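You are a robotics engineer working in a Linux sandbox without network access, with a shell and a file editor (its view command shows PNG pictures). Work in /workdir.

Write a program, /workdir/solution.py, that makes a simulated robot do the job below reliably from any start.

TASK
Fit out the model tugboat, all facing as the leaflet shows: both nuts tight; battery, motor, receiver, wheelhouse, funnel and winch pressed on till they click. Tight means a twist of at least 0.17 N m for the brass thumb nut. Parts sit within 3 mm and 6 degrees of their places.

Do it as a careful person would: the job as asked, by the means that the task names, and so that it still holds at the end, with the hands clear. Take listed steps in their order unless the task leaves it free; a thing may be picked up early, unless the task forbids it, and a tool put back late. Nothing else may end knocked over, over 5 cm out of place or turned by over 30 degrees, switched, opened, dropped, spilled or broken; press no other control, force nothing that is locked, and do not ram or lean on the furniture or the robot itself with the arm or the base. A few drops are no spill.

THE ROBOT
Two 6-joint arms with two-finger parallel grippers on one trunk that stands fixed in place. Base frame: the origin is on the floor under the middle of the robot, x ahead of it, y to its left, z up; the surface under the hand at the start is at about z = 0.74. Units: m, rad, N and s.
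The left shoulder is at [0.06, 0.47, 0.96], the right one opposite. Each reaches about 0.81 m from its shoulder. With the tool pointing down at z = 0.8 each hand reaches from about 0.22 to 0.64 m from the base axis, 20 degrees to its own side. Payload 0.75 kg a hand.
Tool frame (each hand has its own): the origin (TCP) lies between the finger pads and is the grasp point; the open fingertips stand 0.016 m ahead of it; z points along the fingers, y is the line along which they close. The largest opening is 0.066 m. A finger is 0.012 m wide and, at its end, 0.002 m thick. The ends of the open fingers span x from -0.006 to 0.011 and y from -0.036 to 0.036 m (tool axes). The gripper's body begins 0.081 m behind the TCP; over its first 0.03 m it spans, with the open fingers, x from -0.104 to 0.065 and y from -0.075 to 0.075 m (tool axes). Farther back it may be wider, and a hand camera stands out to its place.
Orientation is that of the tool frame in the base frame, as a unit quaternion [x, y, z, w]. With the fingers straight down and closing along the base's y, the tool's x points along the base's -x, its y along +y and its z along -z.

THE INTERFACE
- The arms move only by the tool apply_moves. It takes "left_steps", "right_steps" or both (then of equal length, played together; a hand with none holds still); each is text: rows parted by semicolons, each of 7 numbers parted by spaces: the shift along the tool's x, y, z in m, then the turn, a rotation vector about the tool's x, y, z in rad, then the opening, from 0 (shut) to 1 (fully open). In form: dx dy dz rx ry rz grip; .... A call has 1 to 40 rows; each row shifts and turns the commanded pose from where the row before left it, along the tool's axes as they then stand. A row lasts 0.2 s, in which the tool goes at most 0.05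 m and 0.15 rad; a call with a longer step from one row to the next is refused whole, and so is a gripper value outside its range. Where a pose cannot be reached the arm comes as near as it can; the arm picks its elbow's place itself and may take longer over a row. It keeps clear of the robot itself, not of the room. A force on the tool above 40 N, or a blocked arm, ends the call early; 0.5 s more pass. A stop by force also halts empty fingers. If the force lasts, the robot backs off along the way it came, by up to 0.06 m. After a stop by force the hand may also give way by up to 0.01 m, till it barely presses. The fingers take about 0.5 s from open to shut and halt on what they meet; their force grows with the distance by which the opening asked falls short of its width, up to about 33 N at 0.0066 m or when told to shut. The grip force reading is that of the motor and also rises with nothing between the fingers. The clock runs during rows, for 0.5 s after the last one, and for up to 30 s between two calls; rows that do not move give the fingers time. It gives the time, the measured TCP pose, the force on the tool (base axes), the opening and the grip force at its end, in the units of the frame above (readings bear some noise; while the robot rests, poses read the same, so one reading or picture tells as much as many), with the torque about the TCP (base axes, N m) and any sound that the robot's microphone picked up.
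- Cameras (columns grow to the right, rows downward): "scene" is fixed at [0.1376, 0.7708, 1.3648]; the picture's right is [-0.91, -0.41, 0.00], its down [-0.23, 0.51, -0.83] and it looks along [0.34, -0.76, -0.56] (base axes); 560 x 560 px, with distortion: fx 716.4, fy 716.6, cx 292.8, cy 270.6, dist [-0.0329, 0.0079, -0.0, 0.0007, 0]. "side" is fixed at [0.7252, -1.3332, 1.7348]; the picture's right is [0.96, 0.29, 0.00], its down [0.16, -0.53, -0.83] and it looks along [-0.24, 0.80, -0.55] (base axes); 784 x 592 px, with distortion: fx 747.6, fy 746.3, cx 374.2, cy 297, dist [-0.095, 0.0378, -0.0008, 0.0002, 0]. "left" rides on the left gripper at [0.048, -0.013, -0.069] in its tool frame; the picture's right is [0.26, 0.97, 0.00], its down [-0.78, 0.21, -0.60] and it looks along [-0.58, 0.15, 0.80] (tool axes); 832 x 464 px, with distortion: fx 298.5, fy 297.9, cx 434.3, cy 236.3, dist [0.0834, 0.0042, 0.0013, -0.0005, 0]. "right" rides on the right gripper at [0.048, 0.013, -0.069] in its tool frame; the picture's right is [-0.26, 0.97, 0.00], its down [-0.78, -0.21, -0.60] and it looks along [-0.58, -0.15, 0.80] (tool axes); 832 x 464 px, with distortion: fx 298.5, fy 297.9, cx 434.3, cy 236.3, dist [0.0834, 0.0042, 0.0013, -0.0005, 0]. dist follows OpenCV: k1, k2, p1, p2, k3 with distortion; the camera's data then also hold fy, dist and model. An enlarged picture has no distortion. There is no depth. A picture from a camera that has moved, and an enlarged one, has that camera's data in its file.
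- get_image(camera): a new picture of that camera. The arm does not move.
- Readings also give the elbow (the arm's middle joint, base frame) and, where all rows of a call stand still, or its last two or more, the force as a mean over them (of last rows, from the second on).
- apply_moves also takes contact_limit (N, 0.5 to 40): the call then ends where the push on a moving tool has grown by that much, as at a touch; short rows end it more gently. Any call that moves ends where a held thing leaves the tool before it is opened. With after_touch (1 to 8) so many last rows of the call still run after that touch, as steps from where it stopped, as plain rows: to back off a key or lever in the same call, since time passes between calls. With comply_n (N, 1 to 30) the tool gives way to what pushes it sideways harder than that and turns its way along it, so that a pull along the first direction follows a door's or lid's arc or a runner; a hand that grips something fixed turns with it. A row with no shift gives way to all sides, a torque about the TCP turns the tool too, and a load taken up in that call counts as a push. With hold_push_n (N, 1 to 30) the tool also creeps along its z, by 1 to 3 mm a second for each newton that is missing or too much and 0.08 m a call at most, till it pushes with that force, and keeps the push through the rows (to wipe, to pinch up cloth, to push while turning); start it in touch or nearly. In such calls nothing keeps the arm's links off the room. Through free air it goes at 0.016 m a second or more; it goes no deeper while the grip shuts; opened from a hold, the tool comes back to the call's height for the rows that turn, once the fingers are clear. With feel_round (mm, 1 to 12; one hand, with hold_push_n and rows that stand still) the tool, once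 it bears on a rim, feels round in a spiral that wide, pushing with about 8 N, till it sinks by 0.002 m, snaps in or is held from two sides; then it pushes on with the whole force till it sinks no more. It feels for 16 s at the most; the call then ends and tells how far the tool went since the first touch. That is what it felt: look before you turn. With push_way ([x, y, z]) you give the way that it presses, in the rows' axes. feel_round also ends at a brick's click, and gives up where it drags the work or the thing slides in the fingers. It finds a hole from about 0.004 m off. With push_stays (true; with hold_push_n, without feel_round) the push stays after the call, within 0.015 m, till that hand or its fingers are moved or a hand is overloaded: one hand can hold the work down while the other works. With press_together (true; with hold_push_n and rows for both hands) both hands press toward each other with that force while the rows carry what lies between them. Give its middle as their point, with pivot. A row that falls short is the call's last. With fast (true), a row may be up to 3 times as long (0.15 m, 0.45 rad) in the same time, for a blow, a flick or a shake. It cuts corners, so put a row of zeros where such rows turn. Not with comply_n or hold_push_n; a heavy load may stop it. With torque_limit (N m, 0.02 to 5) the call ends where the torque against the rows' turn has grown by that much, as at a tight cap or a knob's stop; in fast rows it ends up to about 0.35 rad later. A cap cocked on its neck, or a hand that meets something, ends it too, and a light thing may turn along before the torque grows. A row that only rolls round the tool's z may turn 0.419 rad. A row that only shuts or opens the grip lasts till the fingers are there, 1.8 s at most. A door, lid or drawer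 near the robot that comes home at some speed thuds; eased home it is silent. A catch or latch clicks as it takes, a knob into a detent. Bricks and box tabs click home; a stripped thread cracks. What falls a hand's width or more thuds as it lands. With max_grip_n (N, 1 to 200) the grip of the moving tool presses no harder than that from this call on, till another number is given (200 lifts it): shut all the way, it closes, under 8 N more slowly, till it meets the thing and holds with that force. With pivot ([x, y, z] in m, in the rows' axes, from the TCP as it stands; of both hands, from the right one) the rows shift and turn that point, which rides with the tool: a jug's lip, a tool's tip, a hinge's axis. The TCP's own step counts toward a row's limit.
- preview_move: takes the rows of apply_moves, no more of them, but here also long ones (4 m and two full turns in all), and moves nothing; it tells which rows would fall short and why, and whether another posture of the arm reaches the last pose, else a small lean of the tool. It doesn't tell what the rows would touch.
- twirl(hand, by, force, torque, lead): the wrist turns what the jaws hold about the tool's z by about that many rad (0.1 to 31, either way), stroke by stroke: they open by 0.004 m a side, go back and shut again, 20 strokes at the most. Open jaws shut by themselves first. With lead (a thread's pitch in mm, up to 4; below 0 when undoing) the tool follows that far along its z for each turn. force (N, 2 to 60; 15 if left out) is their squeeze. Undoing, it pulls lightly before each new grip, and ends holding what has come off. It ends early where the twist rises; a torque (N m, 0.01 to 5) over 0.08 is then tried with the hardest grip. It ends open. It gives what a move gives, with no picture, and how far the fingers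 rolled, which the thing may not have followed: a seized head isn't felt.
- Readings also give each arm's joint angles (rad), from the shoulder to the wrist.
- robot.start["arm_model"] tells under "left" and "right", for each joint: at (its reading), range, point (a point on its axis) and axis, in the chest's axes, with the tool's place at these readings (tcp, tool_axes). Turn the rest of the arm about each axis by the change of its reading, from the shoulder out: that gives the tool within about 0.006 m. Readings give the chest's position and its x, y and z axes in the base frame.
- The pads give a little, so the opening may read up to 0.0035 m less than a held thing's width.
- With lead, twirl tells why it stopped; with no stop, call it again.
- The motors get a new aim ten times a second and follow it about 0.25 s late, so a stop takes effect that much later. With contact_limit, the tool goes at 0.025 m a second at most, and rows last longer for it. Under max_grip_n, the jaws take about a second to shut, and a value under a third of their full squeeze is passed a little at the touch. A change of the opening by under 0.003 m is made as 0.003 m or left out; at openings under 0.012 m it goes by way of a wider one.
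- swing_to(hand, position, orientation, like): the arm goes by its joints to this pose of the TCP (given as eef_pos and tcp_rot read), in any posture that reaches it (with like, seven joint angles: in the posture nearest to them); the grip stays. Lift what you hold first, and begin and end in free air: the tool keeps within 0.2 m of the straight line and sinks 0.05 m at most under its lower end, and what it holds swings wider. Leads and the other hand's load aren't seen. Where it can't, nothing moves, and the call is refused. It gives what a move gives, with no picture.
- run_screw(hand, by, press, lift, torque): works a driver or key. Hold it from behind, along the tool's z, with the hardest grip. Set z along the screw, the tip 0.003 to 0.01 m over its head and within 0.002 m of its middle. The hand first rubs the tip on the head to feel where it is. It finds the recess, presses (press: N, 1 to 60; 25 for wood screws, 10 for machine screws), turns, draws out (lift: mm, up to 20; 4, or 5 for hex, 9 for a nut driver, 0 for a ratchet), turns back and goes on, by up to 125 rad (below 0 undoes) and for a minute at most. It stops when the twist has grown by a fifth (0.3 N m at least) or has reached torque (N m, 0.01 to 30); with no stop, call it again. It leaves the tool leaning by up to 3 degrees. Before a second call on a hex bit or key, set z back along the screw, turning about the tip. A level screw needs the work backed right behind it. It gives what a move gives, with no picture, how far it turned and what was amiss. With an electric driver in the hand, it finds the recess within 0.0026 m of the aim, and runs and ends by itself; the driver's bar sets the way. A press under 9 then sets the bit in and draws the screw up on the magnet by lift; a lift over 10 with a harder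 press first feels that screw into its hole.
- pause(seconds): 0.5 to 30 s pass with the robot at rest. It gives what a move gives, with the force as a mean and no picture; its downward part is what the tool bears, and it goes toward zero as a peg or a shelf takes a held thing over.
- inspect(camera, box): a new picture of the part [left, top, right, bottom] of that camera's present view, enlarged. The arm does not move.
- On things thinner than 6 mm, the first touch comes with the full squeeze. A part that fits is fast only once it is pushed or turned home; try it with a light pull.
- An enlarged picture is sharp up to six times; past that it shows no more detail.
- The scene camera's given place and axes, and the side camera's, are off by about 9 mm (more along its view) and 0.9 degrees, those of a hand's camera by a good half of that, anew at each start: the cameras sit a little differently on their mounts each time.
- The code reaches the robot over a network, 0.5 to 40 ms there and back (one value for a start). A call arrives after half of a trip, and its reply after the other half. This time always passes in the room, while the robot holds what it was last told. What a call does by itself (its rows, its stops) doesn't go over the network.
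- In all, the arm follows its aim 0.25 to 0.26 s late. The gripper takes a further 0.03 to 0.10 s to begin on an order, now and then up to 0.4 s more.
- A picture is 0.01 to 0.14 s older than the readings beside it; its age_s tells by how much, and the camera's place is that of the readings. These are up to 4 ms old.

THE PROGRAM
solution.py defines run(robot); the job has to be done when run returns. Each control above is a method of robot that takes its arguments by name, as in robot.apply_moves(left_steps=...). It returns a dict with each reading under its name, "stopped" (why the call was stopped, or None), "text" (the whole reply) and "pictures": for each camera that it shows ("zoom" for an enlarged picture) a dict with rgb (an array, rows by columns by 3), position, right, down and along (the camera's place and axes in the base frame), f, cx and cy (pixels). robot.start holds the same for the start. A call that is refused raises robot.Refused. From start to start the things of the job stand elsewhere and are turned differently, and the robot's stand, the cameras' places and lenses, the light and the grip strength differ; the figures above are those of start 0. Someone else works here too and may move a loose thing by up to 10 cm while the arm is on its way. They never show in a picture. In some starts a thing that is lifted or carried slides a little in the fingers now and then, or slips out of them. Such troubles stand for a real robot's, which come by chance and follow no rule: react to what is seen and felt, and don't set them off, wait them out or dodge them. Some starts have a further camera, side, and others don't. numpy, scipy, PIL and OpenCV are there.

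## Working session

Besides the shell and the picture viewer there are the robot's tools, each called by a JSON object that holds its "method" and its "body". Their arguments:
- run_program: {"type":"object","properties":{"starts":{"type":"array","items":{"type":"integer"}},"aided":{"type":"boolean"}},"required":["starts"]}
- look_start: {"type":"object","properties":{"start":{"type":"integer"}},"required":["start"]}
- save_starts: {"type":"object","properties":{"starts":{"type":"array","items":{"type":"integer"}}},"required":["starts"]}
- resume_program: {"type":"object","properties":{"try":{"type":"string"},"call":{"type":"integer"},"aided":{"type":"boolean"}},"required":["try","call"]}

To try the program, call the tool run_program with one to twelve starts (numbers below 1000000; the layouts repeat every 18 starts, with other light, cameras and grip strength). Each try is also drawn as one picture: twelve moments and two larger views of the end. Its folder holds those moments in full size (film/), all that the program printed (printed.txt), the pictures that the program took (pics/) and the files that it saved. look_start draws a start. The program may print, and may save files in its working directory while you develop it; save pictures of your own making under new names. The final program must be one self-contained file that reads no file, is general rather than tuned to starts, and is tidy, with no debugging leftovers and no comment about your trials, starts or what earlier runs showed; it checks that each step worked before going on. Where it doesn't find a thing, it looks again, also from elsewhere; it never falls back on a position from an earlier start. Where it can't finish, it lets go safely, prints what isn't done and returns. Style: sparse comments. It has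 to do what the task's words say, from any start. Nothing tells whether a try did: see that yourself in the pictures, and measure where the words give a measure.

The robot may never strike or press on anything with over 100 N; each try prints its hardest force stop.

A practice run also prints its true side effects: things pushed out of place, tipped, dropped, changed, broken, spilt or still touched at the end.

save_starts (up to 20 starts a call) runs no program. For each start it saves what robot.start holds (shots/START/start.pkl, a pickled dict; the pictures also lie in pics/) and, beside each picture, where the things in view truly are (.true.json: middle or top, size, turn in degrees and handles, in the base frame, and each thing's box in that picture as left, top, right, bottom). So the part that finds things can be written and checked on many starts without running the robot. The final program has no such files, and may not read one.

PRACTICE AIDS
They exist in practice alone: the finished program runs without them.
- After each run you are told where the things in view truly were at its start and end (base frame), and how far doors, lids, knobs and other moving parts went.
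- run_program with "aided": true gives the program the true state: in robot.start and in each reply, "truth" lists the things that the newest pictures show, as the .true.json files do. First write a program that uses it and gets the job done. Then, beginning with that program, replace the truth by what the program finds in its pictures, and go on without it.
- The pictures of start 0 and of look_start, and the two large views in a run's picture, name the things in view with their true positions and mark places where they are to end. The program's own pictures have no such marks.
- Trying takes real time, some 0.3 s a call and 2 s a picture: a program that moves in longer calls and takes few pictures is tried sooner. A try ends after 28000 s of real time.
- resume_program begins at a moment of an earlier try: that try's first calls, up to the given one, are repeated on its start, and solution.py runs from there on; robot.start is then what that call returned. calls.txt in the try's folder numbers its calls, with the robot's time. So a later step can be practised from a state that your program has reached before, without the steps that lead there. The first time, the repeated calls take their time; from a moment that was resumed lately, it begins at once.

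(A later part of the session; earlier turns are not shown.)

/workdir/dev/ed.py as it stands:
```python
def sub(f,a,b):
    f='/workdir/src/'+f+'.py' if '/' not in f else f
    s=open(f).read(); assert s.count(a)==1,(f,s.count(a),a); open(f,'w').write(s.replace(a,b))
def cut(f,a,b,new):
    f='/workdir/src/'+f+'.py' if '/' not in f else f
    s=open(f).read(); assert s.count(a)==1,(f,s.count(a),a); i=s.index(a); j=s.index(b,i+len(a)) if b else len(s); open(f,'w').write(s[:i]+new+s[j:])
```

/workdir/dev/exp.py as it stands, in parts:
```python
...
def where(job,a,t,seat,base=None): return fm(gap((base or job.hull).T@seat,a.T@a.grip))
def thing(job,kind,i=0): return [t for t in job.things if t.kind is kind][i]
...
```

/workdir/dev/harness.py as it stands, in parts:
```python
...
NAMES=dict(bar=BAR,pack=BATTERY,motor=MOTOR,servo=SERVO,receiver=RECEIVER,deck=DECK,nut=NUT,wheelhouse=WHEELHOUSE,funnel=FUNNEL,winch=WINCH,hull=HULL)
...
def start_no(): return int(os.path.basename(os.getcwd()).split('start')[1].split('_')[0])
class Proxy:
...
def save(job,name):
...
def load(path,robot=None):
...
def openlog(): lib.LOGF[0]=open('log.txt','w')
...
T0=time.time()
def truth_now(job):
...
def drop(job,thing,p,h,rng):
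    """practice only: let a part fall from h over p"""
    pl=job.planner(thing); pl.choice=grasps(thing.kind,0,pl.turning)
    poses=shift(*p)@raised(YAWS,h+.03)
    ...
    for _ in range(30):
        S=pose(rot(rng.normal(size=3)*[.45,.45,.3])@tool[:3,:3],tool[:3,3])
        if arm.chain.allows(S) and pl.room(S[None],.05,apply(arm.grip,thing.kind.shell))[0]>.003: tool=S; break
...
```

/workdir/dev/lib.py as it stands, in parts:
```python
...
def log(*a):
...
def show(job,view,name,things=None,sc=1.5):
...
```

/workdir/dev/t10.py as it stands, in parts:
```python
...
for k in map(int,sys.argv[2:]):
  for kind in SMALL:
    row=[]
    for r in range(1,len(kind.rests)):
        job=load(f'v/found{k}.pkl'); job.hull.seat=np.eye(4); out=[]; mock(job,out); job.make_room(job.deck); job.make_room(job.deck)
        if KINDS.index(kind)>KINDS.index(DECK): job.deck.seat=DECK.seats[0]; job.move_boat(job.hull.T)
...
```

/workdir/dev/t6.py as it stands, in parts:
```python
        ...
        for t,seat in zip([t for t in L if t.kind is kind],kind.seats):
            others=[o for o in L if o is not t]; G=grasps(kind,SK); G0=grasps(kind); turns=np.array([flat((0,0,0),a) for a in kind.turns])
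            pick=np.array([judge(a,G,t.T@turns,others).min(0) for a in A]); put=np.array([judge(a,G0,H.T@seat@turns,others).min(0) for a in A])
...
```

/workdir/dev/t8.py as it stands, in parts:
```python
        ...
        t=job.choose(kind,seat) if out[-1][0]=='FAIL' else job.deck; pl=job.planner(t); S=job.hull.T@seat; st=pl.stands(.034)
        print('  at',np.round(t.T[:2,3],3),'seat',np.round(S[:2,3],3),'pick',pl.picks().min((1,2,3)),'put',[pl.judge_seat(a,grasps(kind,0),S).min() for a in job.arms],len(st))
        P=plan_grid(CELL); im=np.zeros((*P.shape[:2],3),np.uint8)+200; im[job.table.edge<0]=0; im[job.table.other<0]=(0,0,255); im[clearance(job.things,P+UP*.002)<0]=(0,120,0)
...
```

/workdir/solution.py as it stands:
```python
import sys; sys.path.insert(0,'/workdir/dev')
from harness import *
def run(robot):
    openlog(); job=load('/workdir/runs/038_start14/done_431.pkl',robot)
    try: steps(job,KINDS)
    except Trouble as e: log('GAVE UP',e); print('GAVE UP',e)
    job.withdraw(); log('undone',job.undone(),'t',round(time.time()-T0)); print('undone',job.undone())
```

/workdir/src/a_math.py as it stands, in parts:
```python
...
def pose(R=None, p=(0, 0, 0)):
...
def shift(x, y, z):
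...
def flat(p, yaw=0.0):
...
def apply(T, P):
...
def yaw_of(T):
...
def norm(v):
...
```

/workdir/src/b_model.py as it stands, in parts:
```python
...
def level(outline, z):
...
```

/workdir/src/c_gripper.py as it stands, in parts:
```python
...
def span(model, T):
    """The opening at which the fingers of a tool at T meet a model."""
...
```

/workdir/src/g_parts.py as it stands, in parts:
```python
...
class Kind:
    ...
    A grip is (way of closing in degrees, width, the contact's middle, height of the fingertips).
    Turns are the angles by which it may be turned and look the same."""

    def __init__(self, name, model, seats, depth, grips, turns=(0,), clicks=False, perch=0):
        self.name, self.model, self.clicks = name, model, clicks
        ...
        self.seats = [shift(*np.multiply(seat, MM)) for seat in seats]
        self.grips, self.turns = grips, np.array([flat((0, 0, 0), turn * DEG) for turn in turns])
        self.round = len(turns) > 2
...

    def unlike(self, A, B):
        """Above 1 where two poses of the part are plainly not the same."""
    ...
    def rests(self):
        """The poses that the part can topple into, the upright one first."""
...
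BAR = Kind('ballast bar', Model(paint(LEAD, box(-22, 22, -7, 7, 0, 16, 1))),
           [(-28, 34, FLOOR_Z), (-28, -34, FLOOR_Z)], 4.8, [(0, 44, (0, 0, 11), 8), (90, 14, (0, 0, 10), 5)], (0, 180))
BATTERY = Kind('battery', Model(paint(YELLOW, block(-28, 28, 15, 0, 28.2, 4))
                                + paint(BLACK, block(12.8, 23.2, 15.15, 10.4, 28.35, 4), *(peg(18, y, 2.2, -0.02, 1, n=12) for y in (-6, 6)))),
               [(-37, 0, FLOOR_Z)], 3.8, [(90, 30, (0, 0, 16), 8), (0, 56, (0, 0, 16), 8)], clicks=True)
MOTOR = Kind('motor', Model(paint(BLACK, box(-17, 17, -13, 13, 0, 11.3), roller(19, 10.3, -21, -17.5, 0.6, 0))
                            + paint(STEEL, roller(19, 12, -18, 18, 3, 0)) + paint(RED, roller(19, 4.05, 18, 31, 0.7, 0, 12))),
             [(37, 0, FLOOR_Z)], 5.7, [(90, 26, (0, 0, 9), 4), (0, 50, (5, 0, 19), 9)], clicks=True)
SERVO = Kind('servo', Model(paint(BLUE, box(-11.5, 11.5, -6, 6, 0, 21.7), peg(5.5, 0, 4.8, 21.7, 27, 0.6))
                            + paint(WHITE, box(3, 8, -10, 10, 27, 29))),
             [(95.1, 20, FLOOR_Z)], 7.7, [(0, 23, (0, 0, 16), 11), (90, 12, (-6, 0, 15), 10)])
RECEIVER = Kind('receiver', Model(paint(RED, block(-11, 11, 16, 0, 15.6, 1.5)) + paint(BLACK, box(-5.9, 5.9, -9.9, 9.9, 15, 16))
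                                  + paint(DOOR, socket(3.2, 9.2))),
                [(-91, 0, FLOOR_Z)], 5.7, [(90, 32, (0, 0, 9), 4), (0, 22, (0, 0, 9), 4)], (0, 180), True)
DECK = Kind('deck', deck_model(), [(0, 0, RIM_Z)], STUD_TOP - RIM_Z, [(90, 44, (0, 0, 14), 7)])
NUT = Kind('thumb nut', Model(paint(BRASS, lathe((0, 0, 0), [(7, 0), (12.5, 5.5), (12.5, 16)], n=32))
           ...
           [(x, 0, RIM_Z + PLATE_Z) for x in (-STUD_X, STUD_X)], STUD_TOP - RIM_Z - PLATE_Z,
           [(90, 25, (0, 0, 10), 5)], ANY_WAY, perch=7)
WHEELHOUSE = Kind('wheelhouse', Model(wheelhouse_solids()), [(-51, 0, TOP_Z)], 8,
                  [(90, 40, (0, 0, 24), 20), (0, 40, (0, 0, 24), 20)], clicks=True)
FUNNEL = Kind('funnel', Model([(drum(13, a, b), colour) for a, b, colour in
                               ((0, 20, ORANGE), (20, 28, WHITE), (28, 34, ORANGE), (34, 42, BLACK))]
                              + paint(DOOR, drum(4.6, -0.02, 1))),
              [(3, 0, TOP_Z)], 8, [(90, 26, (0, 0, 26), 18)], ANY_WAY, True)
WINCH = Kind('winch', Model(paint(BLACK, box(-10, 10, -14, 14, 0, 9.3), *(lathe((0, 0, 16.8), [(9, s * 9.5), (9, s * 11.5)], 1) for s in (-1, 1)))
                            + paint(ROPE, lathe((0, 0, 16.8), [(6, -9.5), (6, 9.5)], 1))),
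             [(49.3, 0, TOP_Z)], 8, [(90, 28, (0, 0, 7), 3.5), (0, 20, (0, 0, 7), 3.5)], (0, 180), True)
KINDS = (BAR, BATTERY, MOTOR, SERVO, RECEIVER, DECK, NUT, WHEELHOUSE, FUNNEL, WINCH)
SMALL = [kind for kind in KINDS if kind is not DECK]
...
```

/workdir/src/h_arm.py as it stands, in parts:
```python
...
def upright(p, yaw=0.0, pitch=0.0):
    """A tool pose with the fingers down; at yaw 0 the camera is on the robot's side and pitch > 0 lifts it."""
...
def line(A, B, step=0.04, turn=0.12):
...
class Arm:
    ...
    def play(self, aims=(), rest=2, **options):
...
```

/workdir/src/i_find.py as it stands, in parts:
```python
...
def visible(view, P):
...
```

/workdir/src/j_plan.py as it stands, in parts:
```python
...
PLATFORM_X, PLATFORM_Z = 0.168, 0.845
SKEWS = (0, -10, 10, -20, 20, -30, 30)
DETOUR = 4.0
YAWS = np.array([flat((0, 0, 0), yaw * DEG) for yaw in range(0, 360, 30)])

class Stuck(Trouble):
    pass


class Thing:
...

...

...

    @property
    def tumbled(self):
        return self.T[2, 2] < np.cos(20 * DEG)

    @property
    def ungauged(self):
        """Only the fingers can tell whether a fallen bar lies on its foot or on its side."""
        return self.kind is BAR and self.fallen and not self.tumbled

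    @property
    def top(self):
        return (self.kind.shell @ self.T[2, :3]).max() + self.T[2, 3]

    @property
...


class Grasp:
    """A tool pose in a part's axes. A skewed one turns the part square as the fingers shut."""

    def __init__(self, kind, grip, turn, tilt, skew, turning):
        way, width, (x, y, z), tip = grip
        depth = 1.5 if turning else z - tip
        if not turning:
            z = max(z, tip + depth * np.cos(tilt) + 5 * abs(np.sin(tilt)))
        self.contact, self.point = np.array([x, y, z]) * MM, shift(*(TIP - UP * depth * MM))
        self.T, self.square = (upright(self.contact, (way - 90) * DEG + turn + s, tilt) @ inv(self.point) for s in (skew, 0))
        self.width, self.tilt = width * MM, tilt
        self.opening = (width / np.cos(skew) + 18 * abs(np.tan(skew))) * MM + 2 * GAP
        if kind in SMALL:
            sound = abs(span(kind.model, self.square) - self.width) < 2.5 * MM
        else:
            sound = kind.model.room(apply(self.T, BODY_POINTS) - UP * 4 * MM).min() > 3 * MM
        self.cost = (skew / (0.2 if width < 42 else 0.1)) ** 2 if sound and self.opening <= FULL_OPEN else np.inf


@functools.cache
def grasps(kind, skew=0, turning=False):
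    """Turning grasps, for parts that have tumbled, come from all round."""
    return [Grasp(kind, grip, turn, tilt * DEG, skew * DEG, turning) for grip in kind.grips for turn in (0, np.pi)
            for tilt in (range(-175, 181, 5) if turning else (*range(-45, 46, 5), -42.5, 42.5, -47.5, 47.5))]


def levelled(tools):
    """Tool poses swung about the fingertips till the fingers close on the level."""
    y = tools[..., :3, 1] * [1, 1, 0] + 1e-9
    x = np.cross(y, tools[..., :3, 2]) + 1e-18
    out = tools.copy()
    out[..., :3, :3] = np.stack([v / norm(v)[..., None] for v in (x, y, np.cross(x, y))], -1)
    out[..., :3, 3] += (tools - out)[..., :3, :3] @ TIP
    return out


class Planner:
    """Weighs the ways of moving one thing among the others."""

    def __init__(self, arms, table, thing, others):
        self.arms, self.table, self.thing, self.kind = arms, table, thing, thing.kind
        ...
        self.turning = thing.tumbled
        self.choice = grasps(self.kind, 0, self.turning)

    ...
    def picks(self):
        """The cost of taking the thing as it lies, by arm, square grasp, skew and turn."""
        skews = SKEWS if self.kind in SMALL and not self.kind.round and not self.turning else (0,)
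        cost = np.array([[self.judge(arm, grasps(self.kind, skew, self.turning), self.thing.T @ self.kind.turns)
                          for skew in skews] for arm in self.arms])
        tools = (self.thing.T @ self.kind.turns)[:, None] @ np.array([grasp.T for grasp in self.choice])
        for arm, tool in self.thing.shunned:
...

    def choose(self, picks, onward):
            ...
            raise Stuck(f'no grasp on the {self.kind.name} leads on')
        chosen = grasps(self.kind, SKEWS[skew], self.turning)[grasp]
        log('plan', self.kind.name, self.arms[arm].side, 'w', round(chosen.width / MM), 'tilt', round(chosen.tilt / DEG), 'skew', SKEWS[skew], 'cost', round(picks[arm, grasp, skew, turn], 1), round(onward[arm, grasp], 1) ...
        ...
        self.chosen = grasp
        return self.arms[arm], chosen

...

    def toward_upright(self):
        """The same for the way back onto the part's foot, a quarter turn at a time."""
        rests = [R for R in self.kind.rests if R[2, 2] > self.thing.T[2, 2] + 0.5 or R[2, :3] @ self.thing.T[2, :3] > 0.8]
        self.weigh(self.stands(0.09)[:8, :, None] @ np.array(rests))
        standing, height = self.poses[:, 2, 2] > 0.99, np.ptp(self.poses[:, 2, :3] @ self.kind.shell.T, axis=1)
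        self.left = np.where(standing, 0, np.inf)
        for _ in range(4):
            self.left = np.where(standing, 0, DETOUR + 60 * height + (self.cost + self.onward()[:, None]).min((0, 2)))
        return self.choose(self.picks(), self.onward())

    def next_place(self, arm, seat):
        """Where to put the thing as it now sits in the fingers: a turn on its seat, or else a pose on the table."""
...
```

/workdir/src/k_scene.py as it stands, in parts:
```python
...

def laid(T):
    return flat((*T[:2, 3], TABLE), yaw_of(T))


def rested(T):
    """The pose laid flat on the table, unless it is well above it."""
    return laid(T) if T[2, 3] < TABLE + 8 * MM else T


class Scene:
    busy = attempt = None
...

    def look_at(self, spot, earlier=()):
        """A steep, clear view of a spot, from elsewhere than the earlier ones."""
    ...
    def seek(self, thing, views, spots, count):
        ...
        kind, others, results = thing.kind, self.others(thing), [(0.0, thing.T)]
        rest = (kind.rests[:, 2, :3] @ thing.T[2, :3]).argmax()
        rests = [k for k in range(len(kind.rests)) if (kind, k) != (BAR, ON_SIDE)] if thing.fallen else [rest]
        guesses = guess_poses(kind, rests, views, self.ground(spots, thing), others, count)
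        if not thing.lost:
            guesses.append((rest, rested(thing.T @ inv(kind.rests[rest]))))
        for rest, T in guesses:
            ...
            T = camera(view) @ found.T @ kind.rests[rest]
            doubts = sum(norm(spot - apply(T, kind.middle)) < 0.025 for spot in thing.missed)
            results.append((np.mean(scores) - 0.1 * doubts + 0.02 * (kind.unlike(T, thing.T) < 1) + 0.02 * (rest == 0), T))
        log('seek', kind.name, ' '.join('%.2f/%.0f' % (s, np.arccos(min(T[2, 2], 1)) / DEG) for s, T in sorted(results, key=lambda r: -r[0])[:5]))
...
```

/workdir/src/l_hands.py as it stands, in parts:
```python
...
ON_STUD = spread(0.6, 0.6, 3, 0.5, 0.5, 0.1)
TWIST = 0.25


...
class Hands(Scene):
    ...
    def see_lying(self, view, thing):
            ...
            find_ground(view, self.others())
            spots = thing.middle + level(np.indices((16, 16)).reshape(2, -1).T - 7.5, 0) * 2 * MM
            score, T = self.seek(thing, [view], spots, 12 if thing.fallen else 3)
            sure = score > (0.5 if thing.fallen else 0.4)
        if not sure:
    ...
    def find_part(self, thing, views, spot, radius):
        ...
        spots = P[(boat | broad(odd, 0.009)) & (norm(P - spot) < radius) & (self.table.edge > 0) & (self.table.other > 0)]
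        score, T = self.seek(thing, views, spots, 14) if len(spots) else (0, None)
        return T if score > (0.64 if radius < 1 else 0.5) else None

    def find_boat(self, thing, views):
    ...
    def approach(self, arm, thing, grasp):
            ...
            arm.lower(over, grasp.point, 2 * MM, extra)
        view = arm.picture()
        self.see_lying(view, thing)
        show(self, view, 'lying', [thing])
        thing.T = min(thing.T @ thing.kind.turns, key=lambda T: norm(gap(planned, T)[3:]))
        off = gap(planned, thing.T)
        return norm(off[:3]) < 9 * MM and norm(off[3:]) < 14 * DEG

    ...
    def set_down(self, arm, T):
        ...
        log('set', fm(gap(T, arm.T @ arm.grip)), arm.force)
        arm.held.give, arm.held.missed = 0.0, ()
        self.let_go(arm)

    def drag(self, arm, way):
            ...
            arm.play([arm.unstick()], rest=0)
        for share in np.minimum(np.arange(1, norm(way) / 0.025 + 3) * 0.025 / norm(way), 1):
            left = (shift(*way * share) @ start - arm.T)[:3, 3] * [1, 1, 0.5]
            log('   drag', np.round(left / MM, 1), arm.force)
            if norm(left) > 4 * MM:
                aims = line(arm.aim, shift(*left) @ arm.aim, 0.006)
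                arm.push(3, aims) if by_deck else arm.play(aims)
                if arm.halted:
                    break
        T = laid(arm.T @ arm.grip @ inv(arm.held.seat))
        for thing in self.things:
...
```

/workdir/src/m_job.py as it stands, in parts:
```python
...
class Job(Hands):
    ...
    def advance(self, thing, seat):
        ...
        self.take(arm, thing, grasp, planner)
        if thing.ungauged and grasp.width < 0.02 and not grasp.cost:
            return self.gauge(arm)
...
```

```bash
cd /workdir && tail -3 v/t10a.txt; cat > dev/e1.py <<'EOF'
from ed import *
cut('j_plan','class Grasp:','def levelled','''class Grasp:
    """A tool pose in a part's axes. A skewed one turns the part square as the fingers shut."""

    skew = 0

    def __init__(self, kind, T, width, contact, point):
        self.T = self.square = T @ inv(point)
        self.width, self.contact, self.point, self.opening = width, contact, point, width + 2 * GAP
        if kind in SMALL:
            sound = abs(span(kind.model, self.T) - width) < 2.5 * MM
        else:
            sound = kind.model.room(apply(self.T, BODY_POINTS) - UP * 4 * MM).min() > 3 * MM
        self.cost = 0 if sound else np.inf

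    def skewed(self, skew):
        other = copy.copy(self)
        other.skew, other.opening = skew, self.width / np.cos(skew) + 18 * MM * abs(np.tan(skew)) + 2 * GAP
        other.cost += (skew / (0.2 if self.width < 0.042 else 0.1)) ** 2 if other.opening <= FULL_OPEN else np.inf
        return other


@functools.cache
def grasps(kind):
    found = []
    for (way, width, (x, y, z), tip), turn, tilt in itertools.product(kind.grips, (-90, 90), TILTS):
        contact = np.array([x, y, max(z, tip + (z - tip) * np.cos(tilt) + 5 * abs(np.sin(tilt)))]) * MM
        found.append(Grasp(kind, upright(contact, (way + turn) * DEG, tilt), width * MM, contact, shift(*(TIP - UP * (z - tip) * MM))))
    return found


@functools.cache
def turning_grasps(kind):
    """Grasps from all round, for a part that has tumbled."""
    found = []
    for (axis, width, contact), side, tilt in itertools.product(kind.holds, (1, -1), np.arange(0, 360, 5) * DEG):
        y, z = np.eye(3)[axis] * side, np.eye(3)[axis - 1]
        T = pose(np.c_[np.cross(y, z), y, z] @ rot([0, tilt, 0]), np.multiply(contact, MM))
        found.append(Grasp(kind, T, width * MM, T[:3, 3], shift(*(TIP - UP * 2 * MM))))
    return [grasp for grasp in found if grasp.cost == 0]


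def swivel(p, angle):
    return flat(p, angle) @ shift(*-p)


''')
sub('j_plan','SKEWS = (0, -10, 10, -20, 20, -30, 30)\n','SKEWS = np.array([0, -10, 10, -20, 20, -30, 30]) * DEG\nTILTS = np.r_[-45:46:5, -42.5, 42.5, -47.5, 47.5] * DEG\n')
sub('j_plan','self.choice = grasps(self.kind, 0, self.turning)','self.choice = turning_grasps(self.kind) if self.turning else grasps(self.kind)')
cut('j_plan','        skews = SKEWS if','        tools = (self.thing.T','''        skews = SKEWS if self.kind in SMALL and (self.turning or not self.kind.round) else SKEWS[:1]
        cost = np.array([[self.judge(arm, [grasp.skewed(skew) for grasp in self.choice],
                                     swivel(self.thing.middle, skew) @ self.thing.T @ self.kind.turns)
                          for skew in skews] for arm in self.arms])
''')
cut('j_plan','        chosen = grasps(self.kind','        return self.arms[arm], chosen','''        T = self.thing.T = self.thing.T @ self.kind.turns[turn]
        self.chosen, chosen = grasp, self.choice[grasp].skewed(SKEWS[skew])
        chosen.T = inv(T) @ swivel(self.thing.middle, chosen.skew) @ T @ chosen.square
        log('plan', self.kind.name, self.arms[arm].side, 'w', round(chosen.width / MM), 'tilt', round(np.arcsin((T @ chosen.T)[2, 0]) / DEG), 'skew', round(chosen.skew / DEG), 'cost', round(picks[arm, grasp, skew, turn], 1), round(onward[arm, grasp], 1))
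''')
sub('j_plan','if R[2, 2] > self.thing.T[2, 2] + 0.5 or R[2, :3] @ self.thing.T[2, :3] > 0.8]','if R[2, 2] > self.thing.T[2, 2] - 0.3]')
sub('m_job','and not grasp.cost:','and not grasp.skew:')
sub('g_parts','''    Turns are the angles by which it may be turned and look the same."""
''','''    A hold, for a part that has tumbled, is (axis of closing, width, the contact's middle).
    Turns are the angles by which it may be turned and look the same."""
''')
sub('g_parts','grips, turns=(0,), clicks','grips, holds=(), turns=(0,), clicks')
sub('g_parts','self.grips, self.turns = grips, np.array(','self.grips, self.holds = grips, holds\n        self.turns = np.array(')
sub('g_parts','(90, 14, (0, 0, 10), 5)], (0, 180))','(90, 14, (0, 0, 10), 5)],\n           [(0, 44, (0, 0, 8)), (1, 14, (0, 0, 8)), (2, 16, (0, 0, 8))], (0, 180))')
sub('g_parts','(0, 56, (0, 0, 16), 8)], clicks','(0, 56, (0, 0, 16), 8)],\n               [(0, 56, (0, 0, 14)), (1, 30, (0, 0, 14)), (2, 28, (0, 0, 14))], clicks')
sub('g_parts','(0, 50, (5, 0, 19), 9)], clicks','(0, 50, (5, 0, 19), 9)],\n             [(0, 52, (5, 0, 19)), (1, 26, (0, 0, 9)), (1, 24, (0, 0, 19)), (2, 31, (0, 0, 15.5))], clicks')
sub('g_parts','(90, 12, (-6, 0, 15), 10)])','(90, 12, (-6, 0, 15), 10)],\n             [(0, 23, (0, 0, 12)), (0, 23, (0, 2, 12)), (0, 23, (0, -2, 12)), (1, 12, (-3, 0, 12)), (2, 22, (-7, 0, 11)), (2, 29, (5, 0, 14.5))])')
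sub('g_parts','(0, 22, (0, 0, 9), 4)], (0, 180), True)','(0, 22, (0, 0, 9), 4)],\n                [(0, 22, (0, 0, 8)), (1, 32, (0, 0, 8)), (2, 16, (0, 0, 8))], (0, 180), True)')
sub('g_parts','[(90, 25, (0, 0, 10), 5)], ANY_WAY','[(90, 25, (0, 0, 10), 5)], [(1, 25, (0, 0, 10)), (2, 16, (0, 0, 8))], ANY_WAY')
sub('g_parts','(0, 40, (0, 0, 24), 20)], clicks','(0, 40, (0, 0, 24), 20)],\n                  [(0, 40, (0, 0, 18)), (1, 40, (0, 0, 18)), (2, 35, (6, 0, 17.5))], clicks')
sub('g_parts','[(90, 26, (0, 0, 26), 18)], ANY_WAY','[(90, 26, (0, 0, 26), 18)], [(1, 26, (0, 0, 21)), (2, 42, (0, 0, 21))], ANY_WAY')
sub('g_parts','(0, 20, (0, 0, 7), 3.5)], (0, 180)','(0, 20, (0, 0, 7), 3.5)],\n             [(0, 20, (0, 0, 8)), (1, 28, (0, 0, 8)), (1, 24, (0, 0, 17)), (2, 24, (0, 0, 12))], (0, 180)')
sub('/workdir/dev/harness.py','pl.choice=grasps(thing.kind,0,pl.turning)','pass')
sub('/workdir/dev/t8.py','grasps(kind,0)','grasps(kind)')
EOF
cd dev && python3 e1.py && cd .. && python3 - <<'EOF'
import sys; sys.path.insert(0,'dev')
from harness import *
import collections
for k in SMALL:
    t=time.time(); G=turning_grasps(k); print(k.name,round(time.time()-t,1),dict(collections.Counter((round(g.width*1e3),tuple(np.round(g.contact*1e3).astype(int).tolist())) for g in G)))
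EOF
(timeout 500 python3 dev/t10.py 0 14 > v/t10a.txt 2>&1 &); timeout 500 python3 dev/t10.py 1 3 > v/t10b.txt 2>&1; sleep 25; cat v/t10a.txt v/t10b.txt
```

```text
14 wheelhouse 85:ok1(1s) 85:ok2(2s) 162:ok2(3s) 85:ok2(2s) 85:ok1(1s)
14 funnel 90:ok1(1s) 180:ok2(2s)
14 winch 97:STUCK0(3s)@0.56,-0.11 98:STUCK0(3s)@0.52,0.19 172:STUCK0(6s)@0.55,0.26
ballast bar 0.1 {(44, (0, 0, 8)): 144, (14, (0, 0, 8)): 144, (16, (0, 0, 8)): 144}
battery 0.2 {(56, (0, 0, 14)): 144, (30, (0, 0, 14)): 144, (28, (0, 0, 14)): 144}
motor 0.3 {(52, (5, 0, 19)): 144, (26, (0, 0, 9)): 144, (24, (0, 0, 19)): 144, (31, (0, 0, 16)): 144}
servo 0.3 {(23, (0, 0, 12)): 144, (23, (0, 2, 12)): 144, (23, (0, -2, 12)): 144, (12, (-3, 0, 12)): 108, (22, (-7, 0, 11)): 74, (29, (5, 0, 14)): 144}
receiver 0.2 {(22, (0, 0, 8)): 144, (32, (0, 0, 8)): 144, (16, (0, 0, 8)): 144}
thumb nut 0.1 {(25, (0, 0, 10)): 144, (16, (0, 0, 8)): 144}
wheelhouse 0.3 {(40, (0, 0, 18)): 288, (35, (6, 0, 18)): 92}
funnel 0.2 {(26, (0, 0, 21)): 144, (42, (0, 0, 21)): 144}
winch 0.3 {(20, (0, 0, 8)): 144, (28, (0, 0, 8)): 144, (24, (0, 0, 17)): 94, (24, (0, 0, 12)): 144}
14 ballast bar 90:ok2(3s) 90:ok3(5s)
14 battery 90:ok1(3s) 89:ok2(5s) 179:ok2(5s) 90:ok2(5s) 89:ok2(5s)
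14 motor 97:ok3(8s) 172:ok2(6s) 90:ok2(5s) 97:ok2(5s)
14 servo 90:ok1(5s) 81:ok2(9s) 153:ok4(19s) 90:ok2(8s) 81:ok2(9s)
14 receiver 90:ok1(2s) 90:ok2(3s) 180:ok3(5s)
14 thumb nut 90:ok1(4s) 180:ok2(6s) 45:ok1(1s)
14 wheelhouse 85:ok2(6s) 85:ok1(3s) 162:ok2(6s) 85:ok1(3s) 85:ok1(3s)
14 funnel 90:ok1(2s) 180:ok2(4s)
14 winch 97:STUCK0(8s)@0.56,-0.11 98:STUCK0(8s)@0.52,0.19 172:STUCK0(10s)@0.55,0.26
3 ballast bar 90:ok1(2s) 90:ok2(3s)
3 battery 90:ok2(5s) 89:ok2(5s) 179:ok2(6s) 90:ok2(5s) 89:ok1(3s)
3 motor 97:ok3(9s) 172:ok3(11s) 90:ok2(6s) 97:ok3(9s)
3 servo 90:ok1(6s) 81:ok2(11s) 153:ok3(16s) 90:ok2(10s) 81:ok2(11s)
3 receiver 90:ok1(2s) 90:ok2(4s) 180:ok2(4s)
3 thumb nut 90:ok1(2s) 180:ok3(6s) 45:ok1(2s)
3 wheelhouse 85:ok2(7s) 85:ok2(6s) 162:ok2(7s) 85:ok1(3s) 85:ok1(3s)
3 funnel 90:ok2(4s) 180:ok2(5s)
3 winch 97:STUCK0(10s)@0.54,-0.18 98:STUCK0(9s)@0.49,-0.08 172:STUCK0(12s)@0.37,-0.07
```

```bash
cd /workdir && python3 - <<'EOF'
import sys; sys.path.insert(0,'dev')
from t8 import *
job=load('v/found3.pkl'); job.hull.seat=np.eye(4)
t=job.choose(WINCH,WINCH.seats[0]); 
print(np.round(WINCH.rests,3)[:,:3])
for r in (1,2,3):
    t.T=flat((.33,-.25,TABLE),1)@WINCH.rests[r]; pl=job.planner(t)
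    print(r,'picks',pl.picks().min())
    try: pl.toward_upright()
    except Stuck: print('stuck')
    k=np.round(pl.poses[:,2,2],2)
    for v in set(k): 
        c=pl.cost[:,k==v].min((0,1)); print(v,np.isfinite(c).sum(),pl.left[k==v].min(),[(round(g.width*1e3),round(np.degrees(np.arccos(-g.T[2,2])))) for g,x in zip(pl.choice,c) if np.isfinite(x)][::12])
EOF
```

```text
[[[ 1.     0.     0.     0.   ]
  [ 0.     1.     0.     0.   ]
  [ 0.     0.     1.     0.   ]]

 [[-0.132  0.     0.991 -0.01 ]
  [ 0.     1.     0.     0.   ]
  [-0.991  0.    -0.132  0.011]]

 [[ 1.    -0.     0.    -0.   ]
  [-0.    -0.15   0.989 -0.01 ]
  [-0.    -0.989 -0.15   0.015]]

 [[-0.991  0.     0.131 -0.001]
  [ 0.     1.     0.     0.   ]
  [-0.131  0.    -0.991  0.026]]]
1 picks 0.007469977926170091
stuck
-0.13 91 inf [(28, 90), (28, 125), (28, 115), (28, 80), (24, 55), (24, 90), (24, 90), (24, 90)]
1.0 112 0.0 [(20, 45), (20, 15), (20, 15), (28, 45), (28, 15), (28, 15), (24, 50), (24, 10), (24, 30), (24, 30)]
-0.15 80 inf [(20, 50), (20, 110), (20, 130), (20, 70), (24, 90), (24, 90), (24, 90)]
2 picks 0.0035103730920465143
stuck
-0.13 91 inf [(28, 90), (28, 125), (28, 115), (28, 80), (24, 55), (24, 90), (24, 90), (24, 90)]
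1.0 112 0.0 [(20, 45), (20, 15), (20, 15), (28, 45), (28, 15), (28, 15), (24, 50), (24, 10), (24, 30), (24, 30)]
-0.15 80 inf [(20, 50), (20, 110), (20, 130), (20, 70), (24, 90), (24, 90), (24, 90)]
3 picks 0.006865114390113669
stuck
-0.13 91 inf [(28, 90), (28, 125), (28, 115), (28, 80), (24, 55), (24, 90), (24, 90), (24, 90)]
1.0 112 0.0 [(20, 45), (20, 15), (20, 15), (28, 45), (28, 15), (28, 15), (24, 50), (24, 10), (24, 30), (24, 30)]
-0.99 108 inf [(20, 180), (20, 140), (20, 160), (20, 160), (28, 175), (28, 125), (28, 175), (24, 165), (24, 160)]
-0.15 80 inf [(20, 50), (20, 110), (20, 130), (20, 70), (24, 90), (24, 90), (24, 90)]
```

```bash
cd /workdir && cat > dev/e1.py <<'EOF'
from ed import *
cut('j_plan','    def toward_upright','        return self.choose(self.picks(), self.onward())','''    def toward_upright(self):
        """The same for the way back onto the part's foot, a quarter turn at a time. It may be let go leaning a little."""
        rests = [R for R in self.kind.rests if R[2, 2] > self.thing.T[2, 2] - 0.3]
        for lean in np.array([(1, 0, 0), (-1, 0, 0), (0, 1, 0), (0, -1, 0)]) * 12 * DEG:
            rests.append(pose(rot(lean), -UP * (self.kind.shell @ rot(lean)[2]).min()))
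        self.weigh(self.stands(0.09)[:8, :, None] @ np.array(rests))
        up, height = self.poses[:, 2, 2], np.ptp(self.poses[:, 2, :3] @ self.kind.shell.T, axis=1)
        self.left = np.where(up > 0.97, 60 * (1 - up), np.inf)
        for _ in range(4):
            self.left = np.where(up > 0.97, self.left, DETOUR + 60 * height + (self.cost + self.onward()[:, None]).min((0, 2)))
''')
sub('j_plan','''    @property
    def top(self):''','''    @property
    def rest(self):
        """Which of its kind's rests it is nearest to."""
        return (self.kind.turns[:, None, :3, :3] @ self.kind.rests[:, 2, :3, None])[..., 0].dot(self.T[2, :3]).max(0).argmax()

    def settled(self):
        """The rest that it topples into, and that rest's level pose."""
        R = self.kind.rests[self.rest]
        T = max(self.T @ self.kind.turns, key=lambda T: T[2, :3] @ R[2, :3])
        return self.rest, rested(T @ inv(R))

    @property
    def top(self):''')
cut('k_scene','def laid(T)','class Scene','')
sub('j_plan','class Stuck(Trouble)','''def laid(T):
    return flat((*T[:2, 3], TABLE), yaw_of(T))


def rested(T):
    """The pose laid flat on the table, unless it is well above it."""
    return laid(T) if T[2, 3] < TABLE + 8 * MM else T


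class Stuck(Trouble)''')
sub('k_scene','''        rest = (kind.rests[:, 2, :3] @ thing.T[2, :3]).argmax()
''','')
sub('k_scene','if thing.fallen else [rest]','if thing.fallen else [thing.rest]')
sub('k_scene','guesses.append((rest, rested(thing.T @ inv(kind.rests[rest]))))','guesses.append(thing.settled())')
sub('k_scene','+ 0.02 * (kind.unlike(T, thing.T) < 1) + 0.02 * (rest == 0), T))','+ 0.02 * (rest == 0) + 0.06 * known, T))')
sub('k_scene','            doubts = sum(','            known = not thing.lost and kind.unlike(T, thing.T) < 1\n            doubts = sum(')
sub('k_scene','def look_at(self, spot, earlier=()):','def look_at(self, spot, earlier=(), enlarged=False):')
sub('k_scene','''        view = arm.picture()
        view.spot = spot
''','''        view = arm.picture()
        if enlarged:
            middle = np.clip(visible(view, spot[None])[0][0], view.size / 6, view.size * 5 / 6)
            view = arm.picture([*(middle - view.size / 6), *(middle + view.size / 6)])
        view.spot = spot
''')
sub('l_hands','''            spots = thing.middle + level(np.indices((16, 16)).reshape(2, -1).T - 7.5, 0) * 2 * MM
            score, T = self.seek(thing, [view], spots, 12 if thing.fallen else 3)
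''','''            score, T = self.seek(thing, [view], thing.middle + AROUND, 12 if thing.fallen else 3)
''')
sub('l_hands','TWIST = 0.25\n','AROUND = level(np.indices((16, 16)).reshape(2, -1).T - 7.5, 0) * 2 * MM\nTWIST = 0.25\n')
sub('l_hands','''        score, T = self.seek(thing, views, spots, 14) if len(spots) else (0, None)
        return T if score > (0.64 if radius < 1 else 0.5) else None
''','''        for _ in range(2 if len(spots) else 0):
            score, T = self.seek(thing, views, spots, 14)
            if score < 0.5:
                break
            spot, close = apply(T, thing.kind.middle), []
            for _ in range(2):
                close.append(self.look_at(spot, close, enlarged=True))
            score, T = self.seek(thing, close, spot + AROUND, 14)
            show(self, close[-1], 'close', [Thing(thing.kind, T)], 1)
            if score > 0.62:
                return T
            thing.missed += (spot,)
''')
sub('l_hands','''        arm.held.give, arm.held.missed = 0.0, ()
        self.let_go(arm)
''','''        thing = arm.held
        self.let_go(arm)
        thing.give, thing.missed = 0.0, ()
        if thing.kind in SMALL:
            rest, T = thing.settled()
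            thing.T = T @ thing.kind.rests[rest]
''')
sub('l_hands','''            if norm(left) > 4 * MM:
                aims = line(arm.aim, shift(*left) @ arm.aim, 0.006)
                arm.push(3, aims) if by_deck else arm.play(aims)
                if arm.halted:
                    break
''','''            if arm.halted or left @ way < 6 * MM * norm(way) and share == 1:
                break
            aims = line(arm.aim, shift(*left * (0.7 if share == 1 else 1)) @ arm.aim, 0.006)
            arm.push(3, aims) if by_deck else arm.play(aims)
''')
sub('l_hands','norm(way) / 0.025 + 3)','norm(way) / 0.025 + 4)')
EOF
cd dev && python3 e1.py && cd .. && cat > dev/drops.py <<'EOF'
import sys; sys.path.insert(0,'/workdir/dev')
from harness import *
def truth(job,thing,tag):
    L=[t for t in truth_now(job) if NAMES.get(t['name'].split()[-1]) is thing.kind and 'crown' not in t['name']]
    if L:
        t=min(L,key=lambda t:norm(np.subtract(t['centre'],thing.middle))); log('TRUTH',tag,t['name'],t['centre'],'tilt',t['tilt'],'yaw',t['yaw'],'mine',np.round(thing.middle,3),round(np.degrees(np.arccos(min(1,thing.T[2,2])))))
class Done(Exception): pass
def run(robot):
    k=start_no(); rng=np.random.default_rng(k)
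    openlog(); job=Job(Proxy(robot)); job.prepare(); save(job,'found')
    order=[NUT,SERVO,WINCH,BAR,MOTOR,FUNNEL,RECEIVER,WHEELHOUSE,BATTERY]; i0=(k*3)%9
    job.make_room=lambda t:0
    adv=job.advance
    def advance(thing,seat):
        truth(job,thing,'before')
        if not thing.tumbled and not thing.ungauged:
            arm,grasp=job.planner(thing).toward(job.hull.T@seat)
            if job.approach(arm,thing,grasp): truth(job,thing,'END'); raise Done
            return
        adv(thing,seat)
    for kind in order[i0:i0+3]:
        thing=min([t for t in job.things if t.kind is kind],key=lambda t:t.T[0,3]); log('===== drop',kind.name,'call',job.robot.n,'t',round(time.time()-T0))
        try:
            P=job.planner(thing).stands(.05)[:6,0,:3,3]; p=P[norm(P-thing.middle).argmin()]
            drop(job,thing,p,.05,rng)
        except Trouble as e: log('DROP FAILED',e); job.free_hands(); continue
        thing.lost=True; job.__dict__.pop('make_room'); job.now=thing; save(job,f'drop_{job.robot.n}'); job.make_room=lambda t:0
        job.advance=advance; job.choose=lambda *a:thing
        try: job.fit(kind,kind.seats[0])
        except Done: pass
        except Trouble as e: log('GAVE UP',e)
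        job.__dict__.pop('advance'); job.__dict__.pop('choose')
    job.withdraw()
EOF
sed -i 's/rot(rng.normal(size=3)\*\[.45,.45,.3\])/rot(np.r_[(lambda v:v\/norm(v))(rng.normal(size=2))*rng.uniform(.65,.95),0])/' dev/harness.py; cp dev/drops.py solution.py; sed -i 's/for kind in SMALL:/for kind in (WINCH,NUT):/' dev/t10.py; python3 dev/t10.py 1 3
```

```text
3 winch 97:ok1(7s) 98:ok2(13s) 172:ok2(15s)
3 thumb nut 90:ok1(3s) 180:ok2(7s) 45:ok1(2s)
```

```bash
cd /workdir && ls && wc -l src/* && cat dev/drops.py | head -80 && cat build.py
```

```text
L.sh
a1.py
a2.py
a3.py
a4.py
bak_src_039
build.py
dev
leaf.py
m.py
pics
runs
shots
solution.py
src
start0
tab.py
v
    91 src/a_math.py
   328 src/b_model.py
    59 src/c_gripper.py
   105 src/d_chain.py
    89 src/e_calib.py
    72 src/f_boat.py
   106 src/g_parts.py
   189 src/h_arm.py
   115 src/i_find.py
   225 src/ia_recognise.py
   288 src/j_plan.py
   194 src/k_scene.py
   322 src/l_hands.py
   175 src/m_job.py
    14 src/z_run.py
  2372 total
import sys; sys.path.insert(0,'/workdir/dev')
from harness import *
def truth(job,thing,tag):
    L=[t for t in truth_now(job) if NAMES.get(t['name'].split()[-1]) is thing.kind and 'crown' not in t['name']]
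    if L:
        t=min(L,key=lambda t:norm(np.subtract(t['centre'],thing.middle))); log('TRUTH',tag,t['name'],t['centre'],'tilt',t['tilt'],'yaw',t['yaw'],'mine',np.round(thing.middle,3),round(np.degrees(np.arccos(min(1,thing.T[2,2])))))
class Done(Exception): pass
def run(robot):
    k=start_no(); rng=np.random.default_rng(k)
    openlog(); job=Job(Proxy(robot)); job.prepare(); save(job,'found')
    order=[NUT,SERVO,WINCH,BAR,MOTOR,FUNNEL,RECEIVER,WHEELHOUSE,BATTERY]; i0=(k*3)%9
    job.make_room=lambda t:0
    adv=job.advance
    def advance(thing,seat):
        truth(job,thing,'before')
        if not thing.tumbled and not thing.ungauged:
            arm,grasp=job.planner(thing).toward(job.hull.T@seat)
            if job.approach(arm,thing,grasp): truth(job,thing,'END'); raise Done
            return
        adv(thing,seat)
    for kind in order[i0:i0+3]:
        thing=min([t for t in job.things if t.kind is kind],key=lambda t:t.T[0,3]); log('===== drop',kind.name,'call',job.robot.n,'t',round(time.time()-T0))
        try:
            P=job.planner(thing).stands(.05)[:6,0,:3,3]; p=P[norm(P-thing.middle).argmin()]
            drop(job,thing,p,.05,rng)
        except Trouble as e: log('DROP FAILED',e); job.free_hands(); continue
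        thing.lost=True; job.__dict__.pop('make_room'); job.now=thing; save(job,f'drop_{job.robot.n}'); job.make_room=lambda t:0
        job.advance=advance; job.choose=lambda *a:thing
        try: job.fit(kind,kind.seats[0])
        except Done: pass
        except Trouble as e: log('GAVE UP',e)
        job.__dict__.pop('advance'); job.__dict__.pop('choose')
    job.withdraw()
import glob,re,sys
out=[]
for f in sorted(glob.glob('/workdir/src/*_*.py')):
    out+=[l for l in open(f).read().split('\n')[:-1] if not re.match(r'\s*(log|show|checkpoint)\(',l)]
text='\n'.join(out)+'\n'
open(sys.argv[1] if len(sys.argv)>1 else '/workdir/solution.py','w').write(text); compile(text,'s','exec'); print(len(out),'lines')
```

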